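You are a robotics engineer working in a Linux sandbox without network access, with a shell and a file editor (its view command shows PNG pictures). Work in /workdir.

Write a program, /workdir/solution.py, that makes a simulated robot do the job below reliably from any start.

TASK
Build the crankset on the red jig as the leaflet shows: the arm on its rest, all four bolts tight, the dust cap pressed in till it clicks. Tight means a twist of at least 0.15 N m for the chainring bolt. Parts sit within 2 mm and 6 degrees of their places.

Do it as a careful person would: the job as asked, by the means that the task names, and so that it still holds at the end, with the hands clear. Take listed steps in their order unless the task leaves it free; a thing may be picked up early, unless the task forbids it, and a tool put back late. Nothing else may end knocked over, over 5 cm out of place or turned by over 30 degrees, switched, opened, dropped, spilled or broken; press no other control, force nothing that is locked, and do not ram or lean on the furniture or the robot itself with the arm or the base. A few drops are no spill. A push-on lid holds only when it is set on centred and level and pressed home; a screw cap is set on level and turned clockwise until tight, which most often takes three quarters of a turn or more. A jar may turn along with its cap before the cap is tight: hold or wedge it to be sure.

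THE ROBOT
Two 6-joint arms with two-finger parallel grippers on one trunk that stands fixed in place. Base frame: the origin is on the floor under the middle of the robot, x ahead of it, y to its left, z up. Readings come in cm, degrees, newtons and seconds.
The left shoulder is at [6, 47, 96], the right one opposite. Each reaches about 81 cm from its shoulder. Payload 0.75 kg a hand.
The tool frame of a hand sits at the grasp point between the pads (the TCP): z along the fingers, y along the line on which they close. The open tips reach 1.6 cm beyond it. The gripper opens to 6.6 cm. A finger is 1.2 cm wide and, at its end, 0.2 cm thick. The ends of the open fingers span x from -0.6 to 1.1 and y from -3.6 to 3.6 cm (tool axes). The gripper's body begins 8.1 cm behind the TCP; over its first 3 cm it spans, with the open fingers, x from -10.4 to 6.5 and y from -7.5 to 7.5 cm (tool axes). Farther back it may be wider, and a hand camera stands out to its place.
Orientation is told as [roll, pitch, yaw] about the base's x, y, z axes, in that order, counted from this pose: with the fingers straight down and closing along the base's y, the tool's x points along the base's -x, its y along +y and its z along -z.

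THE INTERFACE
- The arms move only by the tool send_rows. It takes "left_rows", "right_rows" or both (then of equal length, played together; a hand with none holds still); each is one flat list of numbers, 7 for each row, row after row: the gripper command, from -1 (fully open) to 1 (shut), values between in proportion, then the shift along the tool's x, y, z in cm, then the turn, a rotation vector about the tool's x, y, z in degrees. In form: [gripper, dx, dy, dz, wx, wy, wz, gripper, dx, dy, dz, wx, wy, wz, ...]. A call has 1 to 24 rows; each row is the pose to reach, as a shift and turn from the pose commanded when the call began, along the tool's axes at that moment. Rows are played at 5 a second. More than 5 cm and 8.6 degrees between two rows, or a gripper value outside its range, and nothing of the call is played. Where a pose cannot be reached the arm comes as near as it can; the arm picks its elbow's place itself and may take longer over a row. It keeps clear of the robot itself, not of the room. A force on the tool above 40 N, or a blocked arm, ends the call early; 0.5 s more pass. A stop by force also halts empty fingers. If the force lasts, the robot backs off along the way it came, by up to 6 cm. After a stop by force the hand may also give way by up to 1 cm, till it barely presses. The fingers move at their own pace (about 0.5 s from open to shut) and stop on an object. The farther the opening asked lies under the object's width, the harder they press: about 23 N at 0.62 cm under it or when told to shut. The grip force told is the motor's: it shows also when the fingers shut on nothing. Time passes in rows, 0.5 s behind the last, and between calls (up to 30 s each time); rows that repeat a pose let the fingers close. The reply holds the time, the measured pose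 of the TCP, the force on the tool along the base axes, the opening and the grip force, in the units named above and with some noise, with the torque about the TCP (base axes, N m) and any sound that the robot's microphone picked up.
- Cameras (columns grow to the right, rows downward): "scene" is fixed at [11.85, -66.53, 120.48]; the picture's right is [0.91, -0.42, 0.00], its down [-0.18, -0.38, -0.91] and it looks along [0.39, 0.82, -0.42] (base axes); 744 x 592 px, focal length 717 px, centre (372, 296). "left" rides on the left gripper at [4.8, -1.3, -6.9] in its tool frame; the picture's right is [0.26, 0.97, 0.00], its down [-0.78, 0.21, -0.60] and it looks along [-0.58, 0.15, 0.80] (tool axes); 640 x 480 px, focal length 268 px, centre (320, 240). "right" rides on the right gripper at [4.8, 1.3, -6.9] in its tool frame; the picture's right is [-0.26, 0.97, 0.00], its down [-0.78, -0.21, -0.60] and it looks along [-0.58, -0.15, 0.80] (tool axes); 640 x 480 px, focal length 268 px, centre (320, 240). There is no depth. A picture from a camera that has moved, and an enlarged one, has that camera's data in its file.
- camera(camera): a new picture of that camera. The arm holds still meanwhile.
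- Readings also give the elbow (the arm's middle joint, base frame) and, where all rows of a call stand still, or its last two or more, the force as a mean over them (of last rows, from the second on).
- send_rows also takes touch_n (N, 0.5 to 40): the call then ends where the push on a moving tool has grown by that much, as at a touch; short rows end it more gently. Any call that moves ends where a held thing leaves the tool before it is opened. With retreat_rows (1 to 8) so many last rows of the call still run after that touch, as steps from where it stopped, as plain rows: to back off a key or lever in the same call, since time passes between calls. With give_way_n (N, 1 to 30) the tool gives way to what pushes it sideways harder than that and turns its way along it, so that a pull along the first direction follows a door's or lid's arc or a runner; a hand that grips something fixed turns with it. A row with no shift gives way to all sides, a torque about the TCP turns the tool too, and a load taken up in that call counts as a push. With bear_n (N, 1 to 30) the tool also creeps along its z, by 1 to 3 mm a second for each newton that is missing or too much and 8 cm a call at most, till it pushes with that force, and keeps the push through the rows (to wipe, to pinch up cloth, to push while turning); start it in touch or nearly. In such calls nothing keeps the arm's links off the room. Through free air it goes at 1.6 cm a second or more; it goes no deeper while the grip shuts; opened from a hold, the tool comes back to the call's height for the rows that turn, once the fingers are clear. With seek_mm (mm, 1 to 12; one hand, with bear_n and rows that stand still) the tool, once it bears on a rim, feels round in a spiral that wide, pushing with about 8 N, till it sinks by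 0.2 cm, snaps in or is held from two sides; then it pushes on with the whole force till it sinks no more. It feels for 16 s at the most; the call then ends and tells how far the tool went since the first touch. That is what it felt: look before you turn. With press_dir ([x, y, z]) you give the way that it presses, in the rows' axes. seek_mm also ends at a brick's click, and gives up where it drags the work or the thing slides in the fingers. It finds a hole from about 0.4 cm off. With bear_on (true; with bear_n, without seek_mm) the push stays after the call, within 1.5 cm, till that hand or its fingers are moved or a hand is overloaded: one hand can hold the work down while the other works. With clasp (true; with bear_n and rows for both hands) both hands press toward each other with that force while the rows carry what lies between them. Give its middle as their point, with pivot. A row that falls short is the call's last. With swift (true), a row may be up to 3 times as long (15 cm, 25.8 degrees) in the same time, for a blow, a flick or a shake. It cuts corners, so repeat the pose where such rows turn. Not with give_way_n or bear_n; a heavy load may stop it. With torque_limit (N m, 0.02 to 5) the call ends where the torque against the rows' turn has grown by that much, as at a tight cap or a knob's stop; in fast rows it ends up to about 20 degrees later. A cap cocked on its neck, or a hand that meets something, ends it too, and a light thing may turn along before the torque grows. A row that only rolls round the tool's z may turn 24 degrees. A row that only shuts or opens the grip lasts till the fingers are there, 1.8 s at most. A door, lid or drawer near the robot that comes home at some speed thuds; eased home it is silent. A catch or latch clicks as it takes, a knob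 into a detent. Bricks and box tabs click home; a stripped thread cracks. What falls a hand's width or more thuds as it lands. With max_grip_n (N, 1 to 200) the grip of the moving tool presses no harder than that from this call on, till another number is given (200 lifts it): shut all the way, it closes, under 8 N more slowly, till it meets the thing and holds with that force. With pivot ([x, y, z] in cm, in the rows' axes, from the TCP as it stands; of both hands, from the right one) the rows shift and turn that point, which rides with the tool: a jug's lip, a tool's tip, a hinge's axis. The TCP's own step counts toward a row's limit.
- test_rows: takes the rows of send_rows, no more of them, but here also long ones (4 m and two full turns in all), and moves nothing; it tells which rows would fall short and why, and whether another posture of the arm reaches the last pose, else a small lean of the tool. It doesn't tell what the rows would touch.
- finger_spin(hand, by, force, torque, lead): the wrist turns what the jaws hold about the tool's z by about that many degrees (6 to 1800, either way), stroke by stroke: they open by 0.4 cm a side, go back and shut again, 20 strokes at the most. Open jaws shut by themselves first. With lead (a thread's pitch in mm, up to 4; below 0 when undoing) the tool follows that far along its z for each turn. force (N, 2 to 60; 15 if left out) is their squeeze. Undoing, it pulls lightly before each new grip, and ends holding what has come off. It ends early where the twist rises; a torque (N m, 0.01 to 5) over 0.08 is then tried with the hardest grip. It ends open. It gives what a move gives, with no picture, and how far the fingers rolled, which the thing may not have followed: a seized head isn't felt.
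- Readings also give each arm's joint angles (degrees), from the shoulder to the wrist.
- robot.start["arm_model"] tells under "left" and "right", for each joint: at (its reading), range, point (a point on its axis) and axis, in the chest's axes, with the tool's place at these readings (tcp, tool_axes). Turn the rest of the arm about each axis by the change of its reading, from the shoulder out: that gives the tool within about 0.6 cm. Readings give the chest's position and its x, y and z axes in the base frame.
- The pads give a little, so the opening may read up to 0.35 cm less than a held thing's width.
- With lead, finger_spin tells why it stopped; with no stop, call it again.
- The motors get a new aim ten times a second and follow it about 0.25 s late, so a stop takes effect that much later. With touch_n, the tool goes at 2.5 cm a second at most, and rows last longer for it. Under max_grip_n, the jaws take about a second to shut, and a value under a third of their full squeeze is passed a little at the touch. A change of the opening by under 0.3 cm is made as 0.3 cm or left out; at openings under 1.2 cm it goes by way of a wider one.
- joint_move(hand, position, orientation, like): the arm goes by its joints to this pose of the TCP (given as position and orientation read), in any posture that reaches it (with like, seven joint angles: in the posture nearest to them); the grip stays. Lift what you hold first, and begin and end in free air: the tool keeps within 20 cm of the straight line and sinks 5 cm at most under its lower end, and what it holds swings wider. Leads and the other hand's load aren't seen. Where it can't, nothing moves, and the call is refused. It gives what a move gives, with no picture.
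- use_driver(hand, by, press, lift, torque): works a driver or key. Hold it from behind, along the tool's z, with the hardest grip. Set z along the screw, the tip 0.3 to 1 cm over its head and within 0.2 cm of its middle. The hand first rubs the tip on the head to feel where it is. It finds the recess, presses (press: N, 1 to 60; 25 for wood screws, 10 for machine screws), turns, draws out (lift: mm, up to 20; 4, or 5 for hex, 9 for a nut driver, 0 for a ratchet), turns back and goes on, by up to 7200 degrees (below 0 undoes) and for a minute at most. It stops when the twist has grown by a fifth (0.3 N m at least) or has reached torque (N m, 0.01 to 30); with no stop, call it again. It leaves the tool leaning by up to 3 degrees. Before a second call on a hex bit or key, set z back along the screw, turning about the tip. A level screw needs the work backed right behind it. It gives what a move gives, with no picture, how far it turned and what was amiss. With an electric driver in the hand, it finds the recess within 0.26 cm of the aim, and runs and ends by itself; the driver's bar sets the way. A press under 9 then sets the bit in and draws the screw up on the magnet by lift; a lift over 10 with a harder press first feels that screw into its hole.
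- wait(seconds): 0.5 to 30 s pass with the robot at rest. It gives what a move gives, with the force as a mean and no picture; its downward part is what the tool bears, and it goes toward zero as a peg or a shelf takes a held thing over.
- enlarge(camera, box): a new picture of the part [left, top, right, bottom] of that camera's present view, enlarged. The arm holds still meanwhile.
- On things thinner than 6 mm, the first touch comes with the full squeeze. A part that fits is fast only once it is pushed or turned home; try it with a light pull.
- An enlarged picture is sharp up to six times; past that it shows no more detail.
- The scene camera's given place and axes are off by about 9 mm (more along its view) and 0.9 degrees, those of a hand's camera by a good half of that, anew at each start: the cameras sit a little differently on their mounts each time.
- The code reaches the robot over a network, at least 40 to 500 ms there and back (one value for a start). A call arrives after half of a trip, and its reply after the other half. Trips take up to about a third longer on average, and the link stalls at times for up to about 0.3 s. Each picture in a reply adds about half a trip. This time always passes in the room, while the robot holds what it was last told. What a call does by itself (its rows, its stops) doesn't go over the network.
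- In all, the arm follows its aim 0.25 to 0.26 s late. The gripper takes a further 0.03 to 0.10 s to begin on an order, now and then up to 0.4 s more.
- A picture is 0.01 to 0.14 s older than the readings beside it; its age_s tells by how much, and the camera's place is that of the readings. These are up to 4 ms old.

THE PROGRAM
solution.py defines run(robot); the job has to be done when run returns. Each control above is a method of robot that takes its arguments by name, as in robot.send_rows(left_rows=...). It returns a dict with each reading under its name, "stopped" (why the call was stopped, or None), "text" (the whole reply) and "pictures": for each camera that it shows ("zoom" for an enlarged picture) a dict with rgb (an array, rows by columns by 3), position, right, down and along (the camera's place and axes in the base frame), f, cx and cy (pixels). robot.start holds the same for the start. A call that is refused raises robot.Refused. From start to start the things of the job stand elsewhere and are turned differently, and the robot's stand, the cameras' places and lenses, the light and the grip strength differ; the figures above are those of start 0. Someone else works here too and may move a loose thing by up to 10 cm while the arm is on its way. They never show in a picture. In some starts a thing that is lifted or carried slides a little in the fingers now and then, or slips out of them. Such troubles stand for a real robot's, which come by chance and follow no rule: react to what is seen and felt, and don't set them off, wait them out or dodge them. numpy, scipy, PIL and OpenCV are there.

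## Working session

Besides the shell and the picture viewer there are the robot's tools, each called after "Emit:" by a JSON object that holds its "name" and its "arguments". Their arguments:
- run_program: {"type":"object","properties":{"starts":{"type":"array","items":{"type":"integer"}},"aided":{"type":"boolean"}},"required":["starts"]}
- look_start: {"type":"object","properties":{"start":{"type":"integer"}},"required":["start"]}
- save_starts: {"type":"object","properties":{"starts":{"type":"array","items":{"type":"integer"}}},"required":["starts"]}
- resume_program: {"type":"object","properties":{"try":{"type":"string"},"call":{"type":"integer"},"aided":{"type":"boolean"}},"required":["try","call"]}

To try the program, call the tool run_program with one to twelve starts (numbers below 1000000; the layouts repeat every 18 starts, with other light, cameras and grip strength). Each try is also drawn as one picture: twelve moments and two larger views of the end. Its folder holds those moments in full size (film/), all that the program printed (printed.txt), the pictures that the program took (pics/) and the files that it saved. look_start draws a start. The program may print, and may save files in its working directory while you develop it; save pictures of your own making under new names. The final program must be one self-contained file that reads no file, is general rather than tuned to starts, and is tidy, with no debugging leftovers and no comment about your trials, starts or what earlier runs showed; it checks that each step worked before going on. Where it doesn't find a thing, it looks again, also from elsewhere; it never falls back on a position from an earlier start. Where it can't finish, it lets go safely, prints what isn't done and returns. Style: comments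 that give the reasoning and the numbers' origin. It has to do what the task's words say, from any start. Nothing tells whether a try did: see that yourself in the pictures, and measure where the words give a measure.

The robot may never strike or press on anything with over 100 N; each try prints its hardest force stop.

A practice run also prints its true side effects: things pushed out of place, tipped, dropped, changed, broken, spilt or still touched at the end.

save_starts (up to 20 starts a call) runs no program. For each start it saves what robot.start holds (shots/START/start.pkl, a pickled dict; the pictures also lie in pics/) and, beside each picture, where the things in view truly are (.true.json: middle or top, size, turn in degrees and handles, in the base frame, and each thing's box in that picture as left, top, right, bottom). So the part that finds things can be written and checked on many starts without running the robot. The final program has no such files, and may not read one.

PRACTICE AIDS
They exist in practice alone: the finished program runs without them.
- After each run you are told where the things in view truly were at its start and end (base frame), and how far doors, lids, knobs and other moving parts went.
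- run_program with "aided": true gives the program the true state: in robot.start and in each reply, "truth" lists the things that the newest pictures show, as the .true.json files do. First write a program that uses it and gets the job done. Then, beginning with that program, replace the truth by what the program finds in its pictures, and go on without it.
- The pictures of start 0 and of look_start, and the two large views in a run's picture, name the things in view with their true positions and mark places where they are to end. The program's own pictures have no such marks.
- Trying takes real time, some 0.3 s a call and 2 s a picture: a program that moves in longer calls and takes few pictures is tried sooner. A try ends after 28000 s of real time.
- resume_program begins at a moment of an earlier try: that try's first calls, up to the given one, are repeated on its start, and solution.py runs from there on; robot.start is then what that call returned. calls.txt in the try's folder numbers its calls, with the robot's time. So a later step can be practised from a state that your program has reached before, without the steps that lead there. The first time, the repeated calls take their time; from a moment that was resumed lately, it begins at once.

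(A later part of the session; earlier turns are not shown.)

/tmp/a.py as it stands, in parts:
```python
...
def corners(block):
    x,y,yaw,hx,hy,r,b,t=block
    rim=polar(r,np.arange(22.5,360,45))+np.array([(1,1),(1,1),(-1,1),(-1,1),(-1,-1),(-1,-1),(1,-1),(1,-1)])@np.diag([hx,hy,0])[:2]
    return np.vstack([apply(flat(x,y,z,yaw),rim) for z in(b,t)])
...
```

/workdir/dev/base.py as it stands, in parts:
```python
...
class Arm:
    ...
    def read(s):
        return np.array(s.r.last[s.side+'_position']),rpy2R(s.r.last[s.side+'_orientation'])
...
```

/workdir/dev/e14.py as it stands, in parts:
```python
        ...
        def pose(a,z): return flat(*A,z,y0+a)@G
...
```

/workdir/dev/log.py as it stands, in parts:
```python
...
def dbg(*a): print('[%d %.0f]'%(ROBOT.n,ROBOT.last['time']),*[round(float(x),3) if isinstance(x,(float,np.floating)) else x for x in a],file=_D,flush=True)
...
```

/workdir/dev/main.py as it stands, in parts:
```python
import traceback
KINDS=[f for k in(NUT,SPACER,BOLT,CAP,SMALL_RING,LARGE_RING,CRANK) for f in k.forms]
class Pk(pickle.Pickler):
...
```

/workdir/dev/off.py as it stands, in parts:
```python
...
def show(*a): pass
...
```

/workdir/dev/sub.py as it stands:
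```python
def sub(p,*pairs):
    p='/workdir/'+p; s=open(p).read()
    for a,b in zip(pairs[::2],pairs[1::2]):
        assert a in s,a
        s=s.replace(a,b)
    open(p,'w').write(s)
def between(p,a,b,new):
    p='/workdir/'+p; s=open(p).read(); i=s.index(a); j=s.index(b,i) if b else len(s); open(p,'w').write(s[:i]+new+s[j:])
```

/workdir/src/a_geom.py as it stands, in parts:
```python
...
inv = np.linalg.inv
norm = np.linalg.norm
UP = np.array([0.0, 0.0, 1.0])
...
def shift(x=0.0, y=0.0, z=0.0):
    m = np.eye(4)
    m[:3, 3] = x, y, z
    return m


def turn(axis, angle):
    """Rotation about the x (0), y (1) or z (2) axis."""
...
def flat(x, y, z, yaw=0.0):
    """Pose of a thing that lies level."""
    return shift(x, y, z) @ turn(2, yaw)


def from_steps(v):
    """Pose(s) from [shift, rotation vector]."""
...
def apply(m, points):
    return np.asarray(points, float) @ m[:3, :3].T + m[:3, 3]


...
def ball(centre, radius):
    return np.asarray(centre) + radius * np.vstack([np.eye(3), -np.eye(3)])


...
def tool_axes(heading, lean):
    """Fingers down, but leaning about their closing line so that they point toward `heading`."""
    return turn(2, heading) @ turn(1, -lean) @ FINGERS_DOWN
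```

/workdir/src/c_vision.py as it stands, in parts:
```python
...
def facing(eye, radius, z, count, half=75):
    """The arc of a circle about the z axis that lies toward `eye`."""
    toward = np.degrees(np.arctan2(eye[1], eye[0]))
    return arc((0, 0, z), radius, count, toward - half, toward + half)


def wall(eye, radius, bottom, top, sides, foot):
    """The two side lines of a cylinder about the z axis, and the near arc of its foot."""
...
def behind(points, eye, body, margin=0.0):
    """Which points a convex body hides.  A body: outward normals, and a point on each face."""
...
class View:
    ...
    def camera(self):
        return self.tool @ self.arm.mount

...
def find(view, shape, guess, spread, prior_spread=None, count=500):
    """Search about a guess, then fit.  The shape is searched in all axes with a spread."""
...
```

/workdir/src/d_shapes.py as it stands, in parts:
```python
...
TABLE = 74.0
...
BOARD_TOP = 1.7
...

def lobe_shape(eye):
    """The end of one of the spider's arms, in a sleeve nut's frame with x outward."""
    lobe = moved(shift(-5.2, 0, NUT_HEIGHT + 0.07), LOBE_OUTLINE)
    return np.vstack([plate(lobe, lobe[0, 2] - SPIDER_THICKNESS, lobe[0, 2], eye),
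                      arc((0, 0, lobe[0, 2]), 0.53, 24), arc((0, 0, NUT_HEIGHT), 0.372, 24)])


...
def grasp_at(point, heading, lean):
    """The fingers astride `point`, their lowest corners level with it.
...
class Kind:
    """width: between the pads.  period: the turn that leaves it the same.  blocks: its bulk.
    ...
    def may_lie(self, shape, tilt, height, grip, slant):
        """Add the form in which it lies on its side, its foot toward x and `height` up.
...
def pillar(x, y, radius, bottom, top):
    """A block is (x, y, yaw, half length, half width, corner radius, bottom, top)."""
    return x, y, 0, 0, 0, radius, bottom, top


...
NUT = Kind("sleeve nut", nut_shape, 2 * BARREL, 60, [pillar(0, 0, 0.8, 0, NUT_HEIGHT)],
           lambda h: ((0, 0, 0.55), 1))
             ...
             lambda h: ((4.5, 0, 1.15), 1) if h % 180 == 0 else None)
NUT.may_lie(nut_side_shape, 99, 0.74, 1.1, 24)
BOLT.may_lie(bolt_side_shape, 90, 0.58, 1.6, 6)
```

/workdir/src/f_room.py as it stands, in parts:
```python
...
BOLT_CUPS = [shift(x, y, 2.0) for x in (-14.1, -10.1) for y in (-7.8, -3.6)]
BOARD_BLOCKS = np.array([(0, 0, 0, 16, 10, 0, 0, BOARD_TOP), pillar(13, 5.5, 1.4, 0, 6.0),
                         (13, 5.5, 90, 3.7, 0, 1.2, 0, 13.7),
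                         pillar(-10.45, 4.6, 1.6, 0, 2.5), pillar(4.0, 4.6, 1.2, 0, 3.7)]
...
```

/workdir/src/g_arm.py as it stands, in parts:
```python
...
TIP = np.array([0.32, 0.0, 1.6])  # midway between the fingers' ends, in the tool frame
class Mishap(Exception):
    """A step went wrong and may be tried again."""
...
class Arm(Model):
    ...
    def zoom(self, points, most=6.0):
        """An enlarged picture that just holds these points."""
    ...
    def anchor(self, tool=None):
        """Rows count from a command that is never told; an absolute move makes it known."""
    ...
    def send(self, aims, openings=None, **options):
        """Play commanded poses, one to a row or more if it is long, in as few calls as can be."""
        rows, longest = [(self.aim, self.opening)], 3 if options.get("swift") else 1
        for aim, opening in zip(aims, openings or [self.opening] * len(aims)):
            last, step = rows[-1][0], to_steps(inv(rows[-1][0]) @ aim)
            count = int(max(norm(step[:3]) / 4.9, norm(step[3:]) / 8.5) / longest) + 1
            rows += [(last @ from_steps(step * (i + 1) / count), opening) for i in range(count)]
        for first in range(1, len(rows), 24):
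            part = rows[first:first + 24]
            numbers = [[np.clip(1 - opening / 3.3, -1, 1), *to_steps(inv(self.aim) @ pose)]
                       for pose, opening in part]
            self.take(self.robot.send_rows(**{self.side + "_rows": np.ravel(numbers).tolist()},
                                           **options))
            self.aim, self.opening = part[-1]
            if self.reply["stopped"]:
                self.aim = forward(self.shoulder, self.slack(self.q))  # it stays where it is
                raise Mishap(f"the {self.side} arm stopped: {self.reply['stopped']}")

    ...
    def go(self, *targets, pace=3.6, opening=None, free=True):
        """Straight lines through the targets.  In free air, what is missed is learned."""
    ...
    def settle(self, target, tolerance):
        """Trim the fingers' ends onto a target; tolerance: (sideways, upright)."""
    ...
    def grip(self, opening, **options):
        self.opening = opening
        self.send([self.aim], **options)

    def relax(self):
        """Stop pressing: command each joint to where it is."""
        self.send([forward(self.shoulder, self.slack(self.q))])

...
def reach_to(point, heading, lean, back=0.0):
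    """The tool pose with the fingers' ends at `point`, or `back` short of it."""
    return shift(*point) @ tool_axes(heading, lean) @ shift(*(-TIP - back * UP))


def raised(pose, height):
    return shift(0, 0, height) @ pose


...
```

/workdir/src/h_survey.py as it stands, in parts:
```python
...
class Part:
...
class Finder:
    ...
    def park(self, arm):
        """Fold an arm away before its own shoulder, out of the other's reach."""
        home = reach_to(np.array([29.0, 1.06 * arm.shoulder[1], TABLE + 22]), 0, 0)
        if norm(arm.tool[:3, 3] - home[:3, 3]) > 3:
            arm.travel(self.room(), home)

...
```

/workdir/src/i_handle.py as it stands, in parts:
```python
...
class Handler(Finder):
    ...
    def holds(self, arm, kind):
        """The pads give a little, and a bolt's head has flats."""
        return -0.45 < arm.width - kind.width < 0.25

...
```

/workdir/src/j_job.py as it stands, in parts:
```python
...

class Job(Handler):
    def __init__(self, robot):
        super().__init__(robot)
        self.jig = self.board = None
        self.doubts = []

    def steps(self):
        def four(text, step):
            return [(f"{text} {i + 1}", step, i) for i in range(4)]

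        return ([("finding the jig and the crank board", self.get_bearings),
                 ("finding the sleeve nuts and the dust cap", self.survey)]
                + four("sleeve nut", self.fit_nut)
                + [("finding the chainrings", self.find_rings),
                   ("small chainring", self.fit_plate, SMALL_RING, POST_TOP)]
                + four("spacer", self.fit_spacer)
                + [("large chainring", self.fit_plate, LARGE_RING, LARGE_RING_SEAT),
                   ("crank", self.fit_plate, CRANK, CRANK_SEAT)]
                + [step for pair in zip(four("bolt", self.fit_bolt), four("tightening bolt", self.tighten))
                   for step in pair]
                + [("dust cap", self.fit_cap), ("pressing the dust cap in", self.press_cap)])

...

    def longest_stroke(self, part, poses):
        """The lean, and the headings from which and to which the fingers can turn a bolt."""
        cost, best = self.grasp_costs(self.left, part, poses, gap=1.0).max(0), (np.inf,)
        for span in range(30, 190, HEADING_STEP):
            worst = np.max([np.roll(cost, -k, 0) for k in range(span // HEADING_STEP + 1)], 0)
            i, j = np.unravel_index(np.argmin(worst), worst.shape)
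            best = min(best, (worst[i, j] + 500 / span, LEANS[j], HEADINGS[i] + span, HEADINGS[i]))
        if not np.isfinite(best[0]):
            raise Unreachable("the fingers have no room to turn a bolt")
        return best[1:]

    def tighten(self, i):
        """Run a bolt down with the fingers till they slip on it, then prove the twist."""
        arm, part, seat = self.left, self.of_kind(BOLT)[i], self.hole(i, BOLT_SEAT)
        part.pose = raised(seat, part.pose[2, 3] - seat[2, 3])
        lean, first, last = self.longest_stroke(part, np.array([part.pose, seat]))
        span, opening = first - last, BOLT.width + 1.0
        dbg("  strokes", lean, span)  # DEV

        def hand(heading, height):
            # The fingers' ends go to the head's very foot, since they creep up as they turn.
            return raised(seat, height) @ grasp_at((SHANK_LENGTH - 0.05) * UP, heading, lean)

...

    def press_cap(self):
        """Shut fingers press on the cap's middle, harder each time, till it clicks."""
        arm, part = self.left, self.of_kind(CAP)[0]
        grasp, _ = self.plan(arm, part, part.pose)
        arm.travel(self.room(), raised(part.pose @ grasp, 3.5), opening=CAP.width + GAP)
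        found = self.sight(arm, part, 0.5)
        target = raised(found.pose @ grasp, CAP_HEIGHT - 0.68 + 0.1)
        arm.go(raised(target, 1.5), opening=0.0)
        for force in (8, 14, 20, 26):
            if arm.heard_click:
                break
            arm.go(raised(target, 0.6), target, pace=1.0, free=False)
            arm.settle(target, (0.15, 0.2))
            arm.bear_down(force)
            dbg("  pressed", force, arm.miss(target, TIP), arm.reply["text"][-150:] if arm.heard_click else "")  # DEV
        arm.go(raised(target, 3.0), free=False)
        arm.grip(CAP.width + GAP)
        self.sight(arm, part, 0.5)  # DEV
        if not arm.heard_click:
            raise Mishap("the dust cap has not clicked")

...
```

View /tmp/a.png

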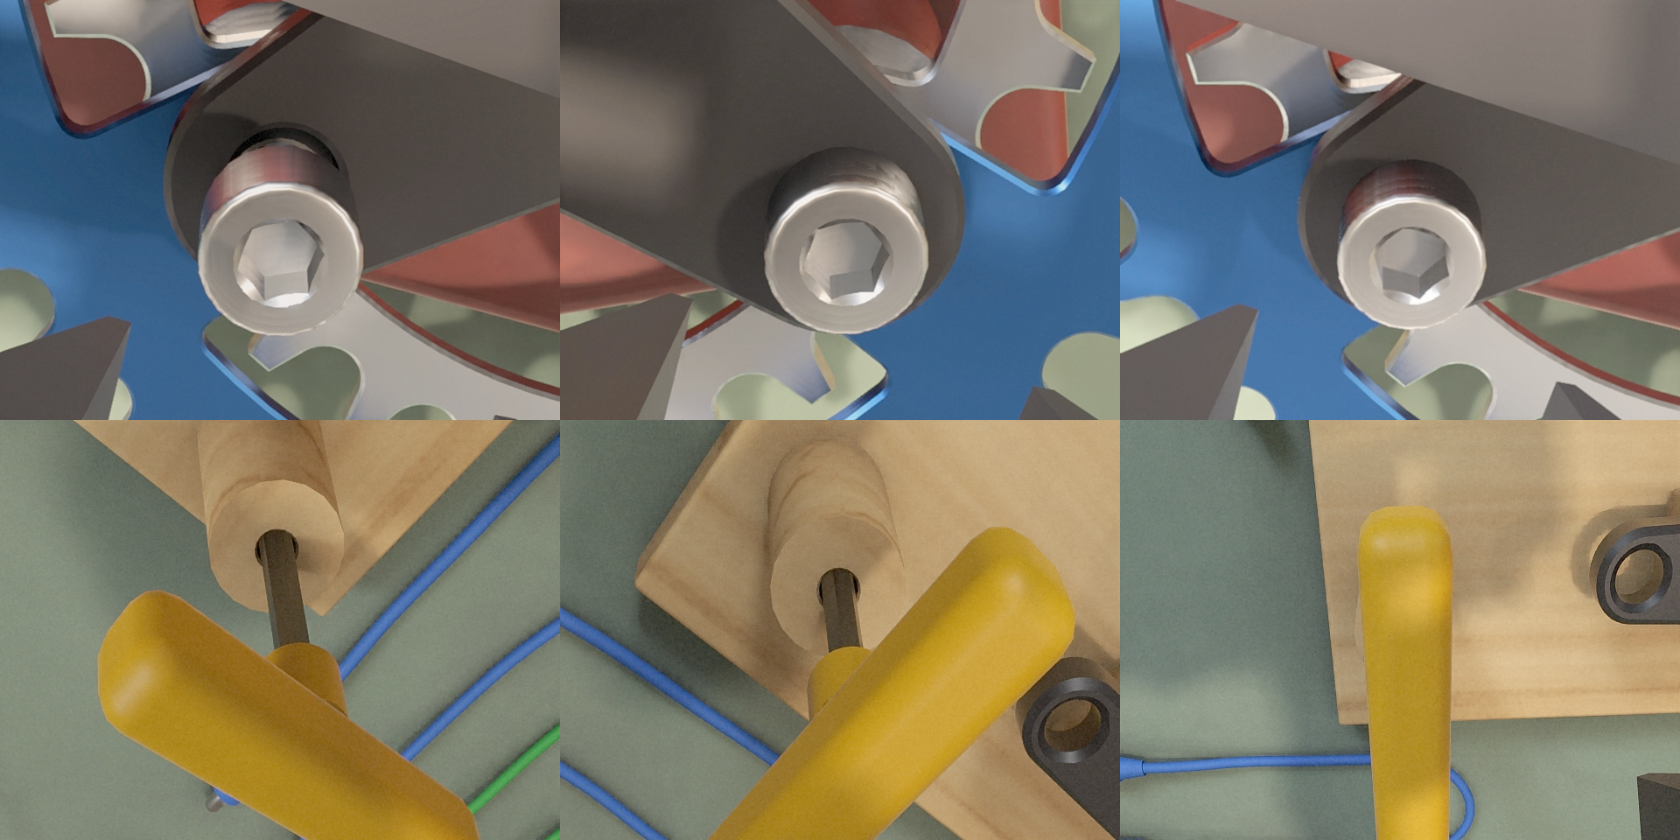

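```bash
cd /workdir
git -C /workdir status >/dev/null 2>&1 || (cd /workdir && git init -q . && printf 'runs/\nshots/\nstart0/\n__pycache__/\n*.pkl\nbak/\n' > .gitignore); mv src/j_job.py src/k_job.py
cat > src/j_key.py <<'E'
# ---------------------------------------------------------------------------------------------
# The hex key.  Only the right arm reaches its holder and only the left one the jig, so it is
# handed over: the right hand takes the handle's end from the side, the left its middle from above.
# ---------------------------------------------------------------------------------------------

RIGHT_ON_KEY = grasp_at(np.array([-2.3, 0, 10.45]), 0, 82)
LEFT_ON_KEY = shift(0, 0, 11.6) @ tool_axes(0, 0)
MEETING = flat(41, 12, TABLE + 11, 50)  # easy for both arms, and the tip clears the crankset
LEVEL_HAND = reach_to(np.array([48.0, -50.0, TABLE + 30]), -4, 85)  # room to turn the wrist up


class Mechanic(Handler):
    def level_right_hand(self):
        if self.right.bend > 0:
            self.park(self.right)
            self.right.bend = -1
            self.right.anchor(LEVEL_HAND)

    def take_key(self):
        arm, stand = self.right, self.board @ KEY_STAND
        self.park(self.left)
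        self.level_right_hand()
        target = stand @ RIGHT_ON_KEY
        arm.go(raised(target, 8), raised(target, 3.5), opening=KEY.width + 1.6)
        arm.go(raised(target, 2), raised(target, 1), target, pace=1.5)
        arm.grip(0)
        dbg("  key gripped", arm.miss(target, TIP), arm.width)  # DEV
        if not self.holds(arm, KEY):
            raise Mishap("the hex key is not in the fingers")
        arm.load, arm.held = Part(KEY, stand), inv(arm.tool) @ stand
        self.key_grasp = arm.tool
        arm.go(raised(arm.tool, 2), raised(arm.tool, 6), pace=1.2, free=False)

    def pass_key(self, giver, taker, grasp, approach):
        """The taker comes along its fingers; the giver lets go only when the taker holds."""
        target = giver.tool @ giver.held @ grasp
        taker.go(*(target @ shift(z=-back) for back in approach), opening=KEY.width + 1.8)
        taker.go(target @ shift(z=-2), target, pace=1.5)
        if taker.bend > 0:
            taker.settle(target, (0.15, 0.15))
        taker.grip(0)
        if not self.holds(taker, KEY):
            raise Mishap("the hex key was not handed over")
        held = inv(taker.tool) @ giver.tool @ giver.held
        taker.load, giver.load = giver.load, None
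        taker.held = shift(held[0, 3] - inv(grasp)[0, 3], 0, held[2, 3] - inv(grasp)[2, 3]) @ inv(grasp)
        giver.grip(KEY.width + 1.8)
        giver.go(giver.tool @ shift(z=-2), giver.tool @ shift(z=-6), pace=2, free=False)

    def key_to_left(self):
        right = self.right
        right.go(raised(self.key_grasp, 10), MEETING @ inv(right.held))
        self.pass_key(right, self.left, LEFT_ON_KEY, (8, 4))

    def measure_key(self):
        """The handle hides the tip from the left camera.  The right one watches the shaft while
        the left wrist rolls: its sway tells where it sits in the hand."""
        left, right = self.arms
        right.go(MEETING @ RIGHT_ON_KEY @ shift(z=-6), opening=6.6)
        left.go(raised(MEETING @ LEFT_ON_KEY, 5))
        way, rows, sways = -np.sign(left.q[5]), [], []
        for i in range(4):
            if i:
                left.roll(80 * way)
            guess = left.tool @ left.held
            view = right.zoom(apply(guess, np.vstack([ball((0, 0, z), 1.2) for z in (0, 7)])))
            found = find(view, shaft_shape, guess, (0.3, 0.3, 0.15, 0.7, 0.7, 0.01))
            show("shaft", view, (shaft_shape, found.pose))  # DEV
            across = np.cross(found.pose[:3, 3] - view.camera[:3, 3], UP)
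            across /= norm(across)
            ends = np.array([(0, 0, 0), (0, 0, 8)])
            dbg("  shaft", found.share, (apply(found.pose, ends) - apply(guess, ends)) @ across, (found.pose - guess)[2, 3], left.q)  # DEV
            if found.share > 0.3:
                rows.append([*(across @ guess[:3, :2]), 1])
                sways.append((apply(found.pose, ends) - apply(guess, ends)) @ across)
        if len(rows) < 3:
            raise Mishap("the hex key's shaft is not to be seen")
        (tip, top) = np.linalg.lstsq(np.array(rows), np.array(sways), rcond=None)[0][:2].T
        slant = np.degrees((top - tip) / 8)
        dbg("  key", tip, slant, np.linalg.lstsq(np.array(rows), np.array(sways), rcond=None)[1] ** 0.5)  # DEV
        left.held = left.held @ from_steps([*tip, 0, -slant[1], slant[0], 0])
        right.go(MEETING @ RIGHT_ON_KEY @ shift(z=-12), raised(self.key_grasp, 10))

    def key_to_right(self):
        left, right = self.arms
        left.go(raised(left.tool, 4), MEETING @ inv(left.held))
        self.pass_key(left, right, RIGHT_ON_KEY, (9, 4))
        self.park(left)

    def return_key(self):
        arm, stand = self.right, self.board @ KEY_STAND
        home = stand @ inv(arm.held)
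        arm.go(raised(home, 10), raised(home, HOLDER_DEPTH + 1))
        for _ in range(8):
            arm.go(raised(home, HOLDER_DEPTH + 0.5), raised(home, HOLDER_DEPTH - 0.8), pace=0.4, free=False)
            miss = arm.miss(raised(home, HOLDER_DEPTH - 0.8), arm.held[:3, 3])
            dbg("  key tap", miss)  # DEV
            if miss[2] > -0.4:
                break
        else:
            raise Mishap("the hex key does not go into its holder")
        arm.go(raised(home, 0.3), pace=1.0, free=False)
        arm.load = None
        arm.grip(KEY.width + 1.8)
        arm.go(raised(arm.tool, 3), raised(arm.tool, 10), free=False)


E
cat > /tmp/s.py <<'E'
exec(open('/workdir/dev/sub.py').read())
sub('src/d_shapes.py','''def lobe_shape(eye):''','''def shaft_shape(eye):
    """The hex key's shaft, from its tip up; 0.6 across the flats, 0.69 across the corners."""
    return np.vstack([wall(eye, 0.325, -1.3, 9.3, 40, 0), facing(eye, 0.3, 0, 5, 50)])


def lobe_shape(eye):''',
'''NUT.may_lie(''','''KEY = Kind("hex key", shaft_shape, 1.8, 180,
           [(0, 0, 0, 3.1, 0, 0.9, 10, 11.8), pillar(0, 0, 0.35, 0, 10)], lambda h: None)
NUT.may_lie(''')
sub('src/f_room.py','''BOARD_BLOCKS = np.array([(0, 0, 0, 16, 10, 0, 0, BOARD_TOP), pillar(13, 5.5, 1.4, 0, 6.0),
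                         (13, 5.5, 90, 3.7, 0, 1.2, 0, 13.7),''','''KEY_STAND, HOLDER_DEPTH = flat(13.5, 5.5, BOARD_TOP, 90), 4.3
BOARD_BLOCKS = np.array([(0, 0, 0, 16, 10, 0, 0, BOARD_TOP), pillar(13.5, 5.5, 1.3, 0, 6.0),
                         (13.5, 5.5, 90, 3.2, 0, 1.1, 0, 13.6),''')
sub('src/g_arm.py','''            count = int(max(norm(step[:3]) / 4.9, norm(step[3:]) / 8.5) / longest) + 1
''','''            most = 23.5 if norm(step[:5]) < 1e-6 else 8.5  # a mere roll may be faster
            count = int(max(norm(step[:3]) / 4.9, norm(step[3:]) / most) / longest) + 1
''','''    def relax(self):''','''    def roll(self, angle, **options):
        """Turn the last joint alone, clockwise seen from behind."""
        self.send([self.aim @ turn(2, angle * share) for share in (1 / 3, 2 / 3, 1)], **options)

    def relax(self):''')
s=open('src/k_job.py').read()
a=s.index("    def longest_stroke"); b=s.index("    def press_cap"); s=s[:a]+"    def tighten(self, i):\n        pass\n\n"+s[b:]
s=s.replace("class Job(Handler)","class Job(Mechanic)").replace('''                + [step for pair in zip(four("bolt", self.fit_bolt), four("tightening bolt", self.tighten))
                   for step in pair]
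''','''                + four("bolt", self.fit_bolt)
                + [("taking the hex key", self.take_key), ("handing the hex key over", self.key_to_left),
                   ("measuring the hex key", self.measure_key)]
                + four("tightening bolt", self.tighten)
                + [("handing the hex key back", self.key_to_right), ("putting the hex key away", self.return_key)]
''')
open('src/k_job.py','w').write(s)
E
python3 /tmp/s.py; sed -i 's/LARGE_RING,CRANK) for f/LARGE_RING,CRANK,KEY) for f/' dev/main.py
cat > /tmp/r.py <<'E'
def ORDER(job,steps,first):
    names=[s[0] for s in steps]; job.withdraw=lambda:0 if 0 else None; del job.withdraw; Job.withdraw=lambda s:0
    return range(0,names.index('tightening bolt 1')+1)
E
dev/mk.sh dev/main.py /tmp/r.py; git add -A >/dev/null; git commit -qm "key fetch"
```

```text
bash: git: command not found
bash: git: command not found
bash: git: command not found
```

Emit:
{"name": "run_program", "arguments": {"starts": [13,29,5,1]}}

```text
start 13: the program ran to its end; ended at 697 s after 446 calls; force stops 0; side effects: crk key is still touched; picture: runs/024_start13/film.png
truly, at the start (base frame, cm): small chainring middle [47.7, 37.6, 77.0], turned -85.0 degrees; large chainring middle [46.2, 55.9, 77.0], turned -85.0 degrees; crank middle [47.2, -17.0, 77.8], turned -88.0 degrees; sleeve nut middle [27.9, -7.3, 74.8], turned -99.0 degrees; chainring spacer middle [39.1, -19.0, 76.9], turned -88.0 degrees; sleeve nut middle [29.3, -13.7, 74.8], turned 100.0 degrees; chainring spacer middle [39.2, -23.0, 76.9], turned -88.0 degrees; sleeve nut middle [43.7, -38.8, 74.8], turned 18.0 degrees; chainring spacer middle [39.4, -27.0, 76.9], turned -88.0 degrees; sleeve nut middle [35.0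, -34.0, 76.5], turned 16.0 degrees; chainring spacer middle [39.5, -31.0, 76.9], turned -88.0 degrees; dust cap middle [31.4, -0.1, 74.6], turned 8.0 degrees; chainring bolt middle [34.5, -7.2, 76.9], turned -88.0 degrees; chainring bolt middle [34.6, -11.2, 76.9], turned -88.0 degrees; chainring bolt middle [38.7, -7.0, 76.9], turned -88.0 degrees; chainring bolt middle [38.8, -11.0, 76.9], turned -88.0 degrees
truly, at the end (base frame, cm): small chainring middle [48.0, 16.4, 78.4], turned -90.0 degrees; large chainring middle [48.0, 16.4, 79.1], turned -90.0 degrees; crank middle [48.0, 9.6, 80.6], turned -90.0 degrees; sleeve nut middle [51.7, 12.7, 78.8], turned -90.0 degrees; sleeve nut middle [51.7, 20.1, 78.8], turned 150.0 degrees; sleeve nut middle [44.4, 20.1, 78.8], turned -30.0 degrees; sleeve nut middle [44.3, 12.7, 78.8], turned 30.0 degrees; dust cap middle [31.4, -0.1, 74.6], turned 8.0 degrees; t-handle hex key middle [40.8, 12.2, 95.3], turned 79.0 degrees; crank board middle [42.7, -20.9, 77.1], turned -88.0 degrees; blue lead middle [57.6, -37.6, 74.3]; blue plug middle [55.5, -47.1, 74.6], turned 0.0 degrees; crank jig middle [48.0, 10.0, 77.2], turned -90.0 degrees; blue plug middle [59.5, -47.1, 74.6], turned 0.0 degrees; green lead middle [65.3, -37.5, 74.3]; green plug middle [63.3, -47.1, 74.6], turned 0.0 degrees
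Trying again: the sleeve nut is not where it was.
Trying again: the spacer is not in the fingers.
DONE []

start 29: the program ran to its end; ended at 788 s after 433 calls; force stops 0; side effects: crk key is still touched; picture: runs/024_start29/film.png
truly, at the start (base frame, cm): small chainring middle [44.3, 38.4, 77.0], turned -102.0 degrees; large chainring middle [48.1, 56.4, 77.0], turned -102.0 degrees; crank middle [47.1, -17.8, 77.8], turned -90.0 degrees; sleeve nut middle [28.3, -31.6, 74.8], turned -172.0 degrees; chainring spacer middle [38.9, -19.5, 76.9], turned -90.0 degrees; sleeve nut middle [30.0, -22.4, 74.8], turned -34.0 degrees; chainring spacer middle [38.9, -23.5, 76.9], turned -90.0 degrees; sleeve nut middle [55.6, -17.7, 74.8], turned -116.0 degrees; chainring spacer middle [38.9, -27.5, 76.9], turned -90.0 degrees; sleeve nut middle [43.0, -39.0, 74.8], turned 99.0 degrees; chainring spacer middle [38.9, -31.5, 76.9], turned -90.0 degrees; dust cap middle [30.1, -0.8, 74.6], turned 109.0 degrees; chainring bolt middle [34.7, -7.5, 76.9], turned -90.0 degrees; chainring bolt middle [34.7, -11.5, 76.9], turned -90.0 degrees; chainring bolt middle [38.9, -7.5, 76.9], turned -90.0 degrees; chainring bolt middle [38.9, -11.5, 76.9], turned -90.0 degrees
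truly, at the end (base frame, cm): small chainring middle [48.0, 16.4, 78.4], turned -90.0 degrees; large chainring middle [48.0, 16.4, 79.1], turned -90.0 degrees; crank middle [48.1, 9.6, 80.6], turned -90.0 degrees; sleeve nut middle [51.7, 20.1, 78.8], turned -150.0 degrees; sleeve nut middle [51.7, 12.7, 78.8], turned -30.0 degrees; sleeve nut middle [44.3, 12.7, 78.8], turned -90.0 degrees; sleeve nut middle [44.3, 20.1, 78.8], turned 30.0 degrees; dust cap middle [30.1, -0.8, 74.6], turned 109.0 degrees; chainring bolt middle [51.7, 20.1, 80.3], turned -76.0 degrees; t-handle hex key middle [41.5, 11.8, 94.8], turned 80.0 degrees; crank board middle [42.5, -21.5, 77.1], turned -90.0 degrees; blue lead middle [57.6, -37.6, 74.3]; crank jig middle [48.0, 10.0, 77.2], turned -90.0 degrees; blue plug middle [55.5, -47.1, 74.6], turned 0.0 degrees; blue plug middle [59.5, -47.1, 74.6], turned 0.0 degrees; green lead middle [65.3, -37.5, 74.3]
DONE []

start 5: the program ran to its end; ended at 834 s after 439 calls; force stops 7, the hardest at 40 N; side effects: none; picture: runs/024_start5/film.png
truly, at the start (base frame, cm): small chainring middle [41.3, 45.3, 77.0], turned -103.0 degrees; large chainring middle [45.4, 63.2, 77.0], turned -103.0 degrees; crank middle [48.6, -11.5, 77.8], turned -89.0 degrees; sleeve nut middle [29.5, -19.9, 74.8], turned 8.0 degrees; chainring spacer middle [40.5, -13.3, 76.9], turned -89.0 degrees; sleeve nut middle [36.8, -26.2, 76.5], turned -25.0 degrees; chainring spacer middle [40.5, -17.3, 76.9], turned -89.0 degrees; sleeve nut middle [33.9, 13.0, 74.8], turned -64.0 degrees; chainring spacer middle [40.5, -21.3, 76.9], turned -89.0 degrees; sleeve nut middle [36.0, -30.7, 76.5], turned -105.0 degrees; chainring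 spacer middle [40.6, -25.3, 76.9], turned -89.0 degrees; dust cap middle [33.8, 19.7, 74.6], turned 80.0 degrees; chainring bolt middle [36.1, -1.3, 76.9], turned -89.0 degrees; chainring bolt middle [36.2, -5.3, 76.9], turned -89.0 degrees; chainring bolt middle [40.3, -1.3, 76.9], turned -89.0 degrees; chainring bolt middle [40.4, -5.3, 76.9], turned -89.0 degrees
truly, at the end (base frame, cm): small chainring middle [48.0, 26.4, 78.4], turned -90.0 degrees; large chainring middle [48.0, 26.4, 79.1], turned -90.0 degrees; crank middle [48.6, -11.5, 77.8], turned -90.0 degrees; sleeve nut middle [44.3, 30.1, 78.8], turned -30.0 degrees; chainring spacer middle [44.4, 30.1, 78.8], turned -17.0 degrees; chainring bolt middle [40.3, -1.3, 76.9], turned -90.0 degrees; chainring bolt middle [40.4, -5.3, 76.9], turned -90.0 degrees; crank board middle [44.0, -15.3, 77.1], turned -90.0 degrees; t-handle hex key middle [49.6, -28.7, 81.6], turned -90.0 degrees; blue lead middle [57.6, -27.6, 74.3]; green lead middle [65.3, -27.5, 74.3]; crank jig middle [48.0, 20.0, 77.2], turned -90.0 degrees; blue plug middle [55.5, -37.1, 74.6], turned 0.0 degrees; blue plug middle [59.5, -37.1, 74.6], turned 0.0 degrees; yellow lead middle [73.2, -27.6, 74.3]; green plug middle [63.3, -37.1, 74.6], turned 0.0 degrees
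Trying again: the sleeve nut is not where it was.
Trying again: the sleeve nut is not where it was.
Trying again: the sleeve nut is not where it was.
Trying again: the sleeve nut is not where it was.
Trying again: the spacer is not where it was.
Trying again: the spacer is not where it was.
Trying again: the spacer is not where it was.
Trying again: the spacer is not where it was.
Trying again: the left arm stopped: stopped in row 7 (left hand): the held thing left the tool; the commanded pose is now the measured one.
Trying again: the left arm stopped: stopped in row 5 (left hand): the force on the tool passed its limit at 40 N (the readings are from after the stop); the commanded pose is now the measured one.
Trying again: the left arm stopped: stopped in row 3 (left hand): the force on the tool passed its limit at 40 N (the readings are from after the stop); the commanded pose is now the measured one.
Trying again: the left arm stopped: stopped in row 4 (left hand): the force on the tool passed its limit at 40 N (the readings are from after the stop); the commanded pose is now the measured one.
Trying again: the left arm stopped: stopped in row 3 (left hand): the force on the tool passed its limit at 40 N (the readings are from after the stop); the commanded pose is now the measured one.
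Trying again: the left arm stopped: stopped in row 2 (left hand): the force on the tool passed its limit at 40 N (the readings are from after the stop); the commanded pose is now the measured one.
Trying again: the left arm stopped: stopped in row 3 (left hand): the force on the tool passed its limit at 40 N (the readings are from after the stop); the commanded pose is now the measured one.
GIVE UP at crank the left arm stopped: stopped in row 2 (left hand): the force on the tool passed its limit at 40 N (the readings are from after the stop); the commanded pose is now the measured one

start 1: the program ran to its end; ended at 914 s after 593 calls; force stops 1, the hardest at 46 N; side effects: none; picture: runs/024_start1/film.png
truly, at the start (base frame, cm): small chainring middle [50.9, 40.0, 77.0], turned -82.0 degrees; large chainring middle [48.3, 58.2, 77.0], turned -82.0 degrees; crank middle [52.9, -16.4, 77.8], turned -91.0 degrees; sleeve nut middle [32.9, 2.6, 74.8], turned -2.0 degrees; chainring spacer middle [44.7, -18.0, 76.9], turned -91.0 degrees; sleeve nut middle [33.3, 12.0, 74.8], turned -25.0 degrees; chainring spacer middle [44.6, -22.0, 76.9], turned -91.0 degrees; sleeve nut middle [35.0, -15.1, 74.8], turned 180.0 degrees; chainring spacer middle [44.6, -26.0, 76.9], turned -91.0 degrees; sleeve nut middle [41.5, -35.0, 76.5], turned 33.0 degrees; chainring spacer middle [44.5, -30.0, 76.9], turned -91.0 degrees; dust cap middle [36.2, -37.1, 74.6], turned 18.0 degrees; chainring bolt middle [40.6, -6.0, 76.9], turned -91.0 degrees; chainring bolt middle [40.6, -10.0, 76.9], turned -91.0 degrees; chainring bolt middle [44.8, -6.0, 76.9], turned -91.0 degrees; chainring bolt middle [44.8, -10.0, 76.9], turned -91.0 degrees
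truly, at the end (base frame, cm): small chainring middle [47.2, 13.9, 75.8], turned -19.0 degrees; large chainring middle [47.2, 13.9, 76.5], turned -19.0 degrees; crank middle [53.6, 11.6, 78.0], turned -19.0 degrees; chainring spacer middle [45.0, 18.6, 76.1], turned 53.0 degrees; sleeve nut middle [49.5, 9.2, 76.2], turned -99.0 degrees; chainring spacer middle [49.5, 9.2, 76.2], turned 53.0 degrees; dust cap middle [36.2, -37.1, 74.6], turned 18.0 degrees; chainring bolt middle [51.8, 16.1, 77.7], turned 47.0 degrees; chainring bolt middle [49.5, 9.2, 77.7], turned 6.0 degrees; chainring bolt middle [44.8, 18.6, 77.0], turned 5.0 degrees; chainring bolt middle [42.5, 11.6, 77.0], turned -125.0 degrees; crank jig middle [53.0, 15.0, 77.2], turned -90.0 degrees; chainring board middle [49.5, 49.8, 75.4], turned -82.0 degrees; crank board middle [48.2, -20.0, 77.1], turned -91.0 degrees; t-handle hex key middle [53.6, -33.6, 81.6], turned -91.0 degrees
Trying again: the bolt does not go in.
Trying again: the bolt does not go in.
Trying again: the left arm stopped: stopped in row 5 (left hand): the force on the tool passed its limit at 46 N (the readings are from after the stop); the commanded pose is now the measured one.
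Trying again: the left arm stopped: stopped in row 3 (left hand): the held thing left the tool; the commanded pose is now the measured one.
GIVE UP at bolt 4 the bolt is nowhere to be seen
```

```bash
cd /workdir; for k in 13 29; do grep -E "key|shaft" runs/024_start$k/dbg.txt | cut -c1-200; done; echo; grep -vE "tap \[|speck" runs/024_start5/dbg.txt | cut -c1-150 | awk 'NR<=60'
```

```text
[421 652] == 18 taking the hex key
[426 663]   key gripped [-0.18  0.07  0.28  0.1 ] 1.71
[427 665] == 19 handing the hex key over
[436 684] == 20 measuring the hex key
[439 687]   shaft 1.0 [-0.59 -0.53] 0.004 [-43.46  28.42  58.63  -2.84  95.51 -92.9 ]
[441 689]   shaft 1.0 [-0.84 -0.62] 0.003 [-43.56  28.54  57.87  -2.76  96.13 -13.36]
[443 691]   shaft 1.0 [-0.76 -0.57] 0.001 [-43.59  28.58  57.81  -2.69  96.05  66.73]
[445 693]   shaft 0.965 [ 0.14 -0.34] -0.142 [-43.63  28.58  57.83  -2.67  96.04 146.92]
[445 693]   key [-0.54  0.06] [ 2.77 -0.27] [0.27 0.05]
[407 734] == 18 taking the hex key
[412 747]   key gripped [-0.04 -0.03  0.31 -0.05] 1.7
[413 750] == 19 handing the hex key over
[423 772] == 20 measuring the hex key
[426 776]   shaft 1.0 [0.48 0.43] -0.148 [-44.53  28.32  58.03  -0.88  94.58 -94.88]
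[428 778]   shaft 1.0 [-0.02  0.05] 0.133 [-44.57  28.91  57.22  -0.76  95.12 -15.43]
[430 781]   shaft 1.0 [0.27 0.27] -0.356 [-44.56  28.94  57.29  -0.7   94.99  64.29]
[432 783]   shaft 0.953 [0.57 0.65] -0.025 [-44.64  29.01  57.24  -0.6   94.93 144.32]
[432 783]   key [-0.34 -0.04] [-0.    0.26] [0.12 0.03]

[0 0] == 0 finding the jig and the crank board
[10 18] left [-0.   -0.01 -0.15  3.41  3.93  3.48] [48.51 26.33 73.99] -88.8 [0.3  0.22 0.28 0.2  0.22] [0.85 0.87 0.94 0.97 0.88]
[18 33] right [ 0.   -0.08  0.02  3.57  0.4   2.88] [ 43.39 -15.44  73.82] -88.5 [0.23 0.1  0.23 0.23 0.34] [0.85 0.88 0.91 0.82 0.64]
[18 33] == 1 finding the sleeve nuts and the dust cap
[39 71] == 2 sleeve nut 1
[40 80]   plan left 0.009 lean 0
[42 84]   sight sleeve nut 0.132 [ 1.59  0.28 -0.    0.01 -0.    0.42]
[42 84] MISHAP the sleeve nut is not where it was
[51 94]   plan left 0.012 lean 0
[53 100]   sight sleeve nut 0.917 [-0.01 -0.05 -0.03  0.02 -0.06  0.38]
[53 100]   plan left 0.012 lean 0
[59 112]   gripped [0.13 0.09 0.07 0.08] width 0.87 33.7
[62 117]   load 0.902 [-0.02  0.   -0.04  0.16 -0.16 -0.13]
[62 117]   mark 0.661 [ 0.04  0.04 -0.04  0.01 -0.01 -0.07] tilt 0.202
[70 130]   sight sleeve nut 0.835 [ 0.01 -0.01  0.14  0.02 -0.01 -0.06]
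[70 130] == 3 sleeve nut 2
[70 130]   direct 5.837 relay 3.347 right [31.  3. 74.] 0.0
[71 137]   plan right 0.434 lean 5
[73 140]   sight sleeve nut 0.884 [-0.11  0.04  0.12 -0.09  0.02  0.11]
[73 140]   plan right 0.438 lean 5
[76 146]   gripped [ 0.03  0.07  0.07 -0.11] width 0.87 32.7
[79 152]   load 0.941 [-0.01  0.    0.01  0.15 -0.11 -0.11]
[80 155]   down -0.035 0.0 [-1.9, -4.1, -2.2]
[83 163]   plan left 0.023 lean 0
[85 168]   sight sleeve nut 0.139 [ 1.18 -0.87  0.07  0.02  0.03 41.05]
[85 168] MISHAP the sleeve nut is not where it was
[93 178]   plan left 0.025 lean 0
[95 183]   sight sleeve nut 0.948 [-0.01 -0.02  0.02  0.06 -0.07 -0.17]
[95 183]   plan left 0.025 lean 0
[100 193]   gripped [-0.11  0.14 -0.08 -0.19] width 0.87 33.5
[103 199]   load 0.953 [-0.03 -0.    0.16  0.11 -0.06 -1.93]
[103 199]   mark 0.682 [ 0.03  0.04 -0.06 -0.02 -0.02 -0.06] tilt 0.129
[109 208]   sight sleeve nut 0.851 [-0.05  0.01  0.11  0.01  0.06  0.65]
[109 208] == 4 sleeve nut 3
[109 208]   direct inf relay 3.299 right [31.  3. 74.] 0.0
[110 214]   plan right 0.372 lean 5
[112 218]   sight sleeve nut 0.917 [-0.05 -0.03  0.11 -0.04 -0.02  0.09]
[112 218]   plan right 0.372 lean 5
[116 225]   gripped [-0.06  0.    0.    0.03] width 0.87 32.3
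[119 232]   load 0.966 [ 0.    0.01 -0.01  0.19  0.24 -0.19]
[120 235]   down 0.06 0.035 [-4.4, -7.5, -1.1]
[123 243]   plan left 0.038 lean 0
[125 247]   sight sleeve nut 0.134 [ 0.86 -1.02  0.08 -0.01 -0.01 -1.81]
[125 247] MISHAP the sleeve nut is not where it was
[133 258]   plan left 0.034 lean 0
[135 263]   sight sleeve nut 0.959 [-0.03  0.   -0.01  0.05 -0.08 -0.08]
[135 263]   plan left 0.033 lean 0
[139 271]   gripped [-0.09 -0.01 -0.13 -0.1 ] width 0.87 33.1
[142 275]   load 0.871 [ 0.05 -0.01 -0.01  0.04  0.3   0.71]
[142 275]   mark 0.714 [-0.    0.04 -0.05  0.   -0.    0.06] tilt 0.342
[147 283]   sight sleeve nut 0.787 [-0.02  0.03  0.12  0.02  0.03 -0.04]
[147 283] == 5 sleeve nut 4
[147 283]   direct inf relay 3.321 right [31.  3. 74.] 0.0
[148 289]   plan right 0.402 lean 5
[150 292]   sight sleeve nut 0.975 [-0.02 -0.05  0.15 -0.14  0.03  0.16]
[150 292]   plan right 0.403 lean 5
[156 304]   gripped [-0.12 -0.02 -0.17 -0.08] width 0.88 33.0
[159 310]   load 0.736 [ 0.07  0.01 -0.02  0.83  0.09 -0.47]
[160 313]   down -0.013 -0.025 [5.4, 9.5, -2.2]
[163 321]   plan left 0.029 lean 0
```

```bash
cd /workdir; sed -n '/== 13 crank/,$p' runs/024_start5/dbg.txt | cut -c1-130 | head -40; echo; sed -n '/== 13 crank/,$p' runs/024_start1/dbg.txt | grep -v "tap \[" | cut -c1-130 | head -120 | awk 'NR>8' | grep -vE "plan|speck"
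```

```text
[390 742] == 13 crank
[390 742]   direct 7.48 relay inf left [ 20.5 -21.   74. ] 0.0
[390 742]   plan left 7.48 lean 35
[392 751]   sight crank 0.617 [ 0.2   2.06 -0.07  0.04  0.26 -0.17]
[392 751]   plan left 9.279 lean 40
[393 754] MISHAP the left arm stopped: stopped in row 5 (left hand): the force on the tool passed its limit at 40 N (the readings 
[398 761]   direct 9.279 relay inf left [ 20.5 -21.   74. ] 0.0
[398 761]   plan left 9.279 lean 40
[400 765]   sight crank 0.747 [ 0.06  0.04 -0.01 -0.39 -0.48 -0.52]
[400 765]   plan left 9.43 lean 40
[401 768] MISHAP the left arm stopped: stopped in row 3 (left hand): the force on the tool passed its limit at 40 N (the readings 
[406 775]   direct 9.43 relay inf left [ 20.5 -21.   74. ] 0.0
[406 775]   plan left 9.43 lean 40
[407 780] MISHAP the left arm stopped: stopped in row 4 (left hand): the force on the tool passed its limit at 40 N (the readings 
[412 787]   direct 9.43 relay inf left [ 20.5 -21.   74. ] 0.0
[412 787]   plan left 9.43 lean 40
[414 792]   sight crank 0.746 [ 0.11 -0.02 -0.05  0.03 -0.29  0.02]
[414 792]   plan left 9.429 lean 40
[415 794] MISHAP the left arm stopped: stopped in row 3 (left hand): the force on the tool passed its limit at 40 N (the readings 
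[420 801]   direct 9.429 relay inf left [ 20.5 -21.   74. ] 0.0
[420 801]   plan left 9.429 lean 40
[422 805]   sight crank 0.757 [-0.06  0.   -0.02  0.01  0.14 -0.  ]
[422 805]   plan left 9.419 lean 40
[423 807] MISHAP the left arm stopped: stopped in row 2 (left hand): the force on the tool passed its limit at 40 N (the readings 
[428 814]   direct 9.419 relay inf left [ 20.5 -21.   74. ] 0.0
[428 814]   plan left 9.419 lean 40
[430 818]   sight crank 0.759 [ 0.02 -0.   -0.07  0.1  -0.14  0.11]
[430 818]   plan left 9.352 lean 40
[431 820] MISHAP the left arm stopped: stopped in row 3 (left hand): the force on the tool passed its limit at 40 N (the readings 
[436 827]   direct 9.352 relay inf left [ 20.5 -21.   74. ] 0.0
[436 827]   plan left 9.352 lean 40
[438 832]   sight crank 0.763 [ 0.01 -0.01 -0.05 -0.08  0.09 -0.09]
[438 832]   plan left 9.411 lean 40
[439 834] GIVE UP the left arm stopped: stopped in row 2 (left hand): the force on the tool passed its limit at 40 N (the readings
[439 834] END

[287 467]   down 0.306 0.545 [10.7, 16.0, -2.0]
[288 469]   down -0.006 0.545 [-0.4, -1.1, -2.1]
[293 480]   sight crank 0.677 [ 0.2  -0.15  0.01  0.13  3.68 -0.52]
[297 486]   gripped [-0.14  0.05  0.12 -0.44] width 3.22 33.0
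[300 491]   load 0.631 [ 0.03  0.01 -0.11  0.58  0.75  0.4 ]
[300 491]   load 0.636 [ 0.04  0.01 -0.14  0.76  0.83  0.42]
[300 491]   mark 0.303 [ 0.   -0.02  0.12  0.03 -0.03 -0.1 ] tilt 1.791
[303 495]   seat 0.587 0.425
[307 500]   sight crank 0.631 [-0.03 -0.02 -0.12 -0.22 -0.47 -0.25]
[307 500] == 14 bolt 1
[309 504]   sight bolt 0.691 [ 0.09 -0.41  0.08 -0.   -0.01  0.  ]
[311 506]   gripped [0.15 0.12 0.02 0.01] width 1.15 33.6
[314 512]   load 0.765 [ 0.02  0.01  0.1  -1.31 -2.13  0.  ]
[314 512]   mark 0.435 [-0.01  0.01 -0.05  0.02  0.04 -0.34] tilt 2.404
[320 518]   sight bolt 0.722 [-0.04 -0.06  0.19  0.01 -0.04 -0.  ]
[320 518] == 15 bolt 2
[322 522]   sight bolt 0.643 [ 0.1  -0.49  0.08  0.04 -0.06 -0.  ]
[326 528]   gripped [-0.08  0.   -0.01  0.27] width 1.08 32.9
[329 534]   load 0.705 [-0.07 -0.    0.17  0.   -3.37  0.  ]
[329 534]   mark 0.529 [ 0.04  0.03  0.01 -0.05  0.06  0.5 ] tilt 3.26
[335 541]   sight bolt 0.839 [-0.07 -0.03  0.16  0.06 -0.03 -0.  ]
[335 541] == 16 bolt 3
[337 546]   sight bolt 0.696 [ 0.08 -0.51  0.07  0.01 -0.05 -0.  ]
[341 552]   gripped [-0.09 -0.   -0.08 -0.23] width 1.06 32.4
[344 557]   load 0.761 [-0.02 -0.02  0.04 -0.52 -2.84 -0.  ]
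[344 557]   mark 0.421 [-0.01 -0.   -0.05 -0.01 -0.02 -0.08] tilt 2.949
[352 568]   load 0.667 [ 0.01  0.   -0.02  0.54 -0.22  0.  ]
[352 568]   mark 0.092 [ 0.05  0.11 -0.   -0.    0.01  0.  ] tilt 0.546
[359 577]   load 0.787 [-0.01  0.    0.05 -1.47 -0.41  0.  ]
[359 577]   mark 0.528 [-0.08  0.1  -0.06 -0.03 -0.02 -0.4 ] tilt 1.268
[367 587]   load 0.736 [-0.01 -0.    0.01 -0.4   0.9   0.  ]
[367 587]   mark 0.461 [ 0.05  0.05 -0.04 -0.02 -0.   -0.14] tilt 0.89
[374 597]   load 0.719 [ 0.    0.    0.    0.42 -1.41  0.  ]
[374 597]   mark 0.513 [-0.03 -0.01 -0.09 -0.01 -0.01 -0.13] tilt 1.584
[382 608]   load 0.744 [ 0.03 -0.01 -0.04  0.79 -3.4  -0.  ]
[382 608]   mark 0.553 [-0.04  0.07 -0.1  -0.02 -0.01 -0.39] tilt 3.809
[388 617] MISHAP the bolt does not go in
[392 624]   load 0.843 [-0.02  0.01  0.05  0.07 -0.99 -0.  ]
[393 626]   down -0.025 0.0 [-4.4, 4.7, -1.6]
[399 632]   sight bolt 0.67 [-0.03 -0.04  0.09  0.02 -0.02 -0.  ]
[402 637]   gripped [ 0.   -0.11  0.1  -0.06] width 1.17 32.9
[405 642]   load 0.867 [ 0.03 -0.01 -0.01 -0.22 -0.65  0.  ]
[405 642]   mark 0.274 [-0.1   0.24  0.09 -0.02 -0.    0.  ] tilt 0.683
[412 651]   sight bolt 0.934 [ 0.03 -0.04  0.16 -0.06  0.02 -0.  ]
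[412 651] == 17 bolt 4
[412 651]   direct 5.375 relay 2.793 right [35.  1. 74.] 0.0
[415 661]   sight bolt 0.698 [ 0.14 -0.12  0.21 -0.   -0.   -0.  ]
[418 666]   gripped [ 0.08  0.04  0.13 -0.34] width 1.2 32.6
[421 670]   load 0.822 [-0.02  0.   -0.01 -0.14 -0.88  0.  ]
[422 672]   down 0.21 0.545 [-1.6, -2.3, -3.0]
[423 675]   down 0.002 0.545 [9.4, 15.4, -0.5]
[428 686]   sight bolt 0.679 [-0.13 -0.17  0.03  0.   -0.03 -0.  ]
[430 689]   gripped [ 0.08 -0.06  0.13 -0.06] width 1.2 33.0
[433 694]   load 0.821 [ 0.03 -0.02 -0.05  0.1  -1.31  0.  ]
[433 694]   mark 0.5 [-0.03  0.01 -0.06  0.01 -0.01  0.11] tilt 1.118
[441 704]   load 0.854 [ 0.   -0.   -0.01 -0.01 -1.22  0.  ]
[441 704]   mark 0.513 [-0.01  0.01 -0.08  0.01 -0.01  0.09] tilt 1.406
[449 714]   load 0.824 [-0.01  0.01  0.01  0.32 -1.63  0.  ]
[449 714]   mark 0.242 [-0.22 -0.22  0.    0.01 -0.03 -0.14] tilt 1.503
[457 724]   load 0.843 [ 0.01 -0.   -0.01 -0.81  3.15  0.  ]
[457 724]   mark 0.123 [ 0.12 -0.02  0.06 -0.    0.01  0.04] tilt 2.97
[465 735]   load 0.789 [-0.    0.    0.   -0.65 -0.63 -0.  ]
[465 735]   mark 0.149 [ 0.18 -0.12 -0.02  0.01  0.   -0.09] tilt 1.23
[473 745]   load 0.767 [ 0.01 -0.01 -0.02  0.66 -4.66 -0.  ]
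[473 745]   mark 0.271 [-0.35 -0.36  0.04  0.02 -0.02  0.14] tilt 4.213
[479 755] MISHAP the bolt does not go in
[483 760]   load 0.3 [-0.03 -0.07  0.18 -2.23  1.38 -0.  ]
[483 760]   load 0.495 [  0.19  -0.06  -0.03 -10.74  15.88   0.  ]
[484 762] MISHAP the left arm stopped: stopped in row 5 (left hand): the force on the tool passed its limit at 46 N (the readings 
[488 766]   load 0.205 [-0.23 -0.02 -0.01 -1.21 -1.31 -0.  ]
[488 766]   load 0.727 [ 0.68  0.08  0.15 -0.82  8.62 -0.  ]
[489 768] MISHAP the left arm stopped: stopped in row 3 (left hand): the held thing left the tool; the commanded pose is now the m
```

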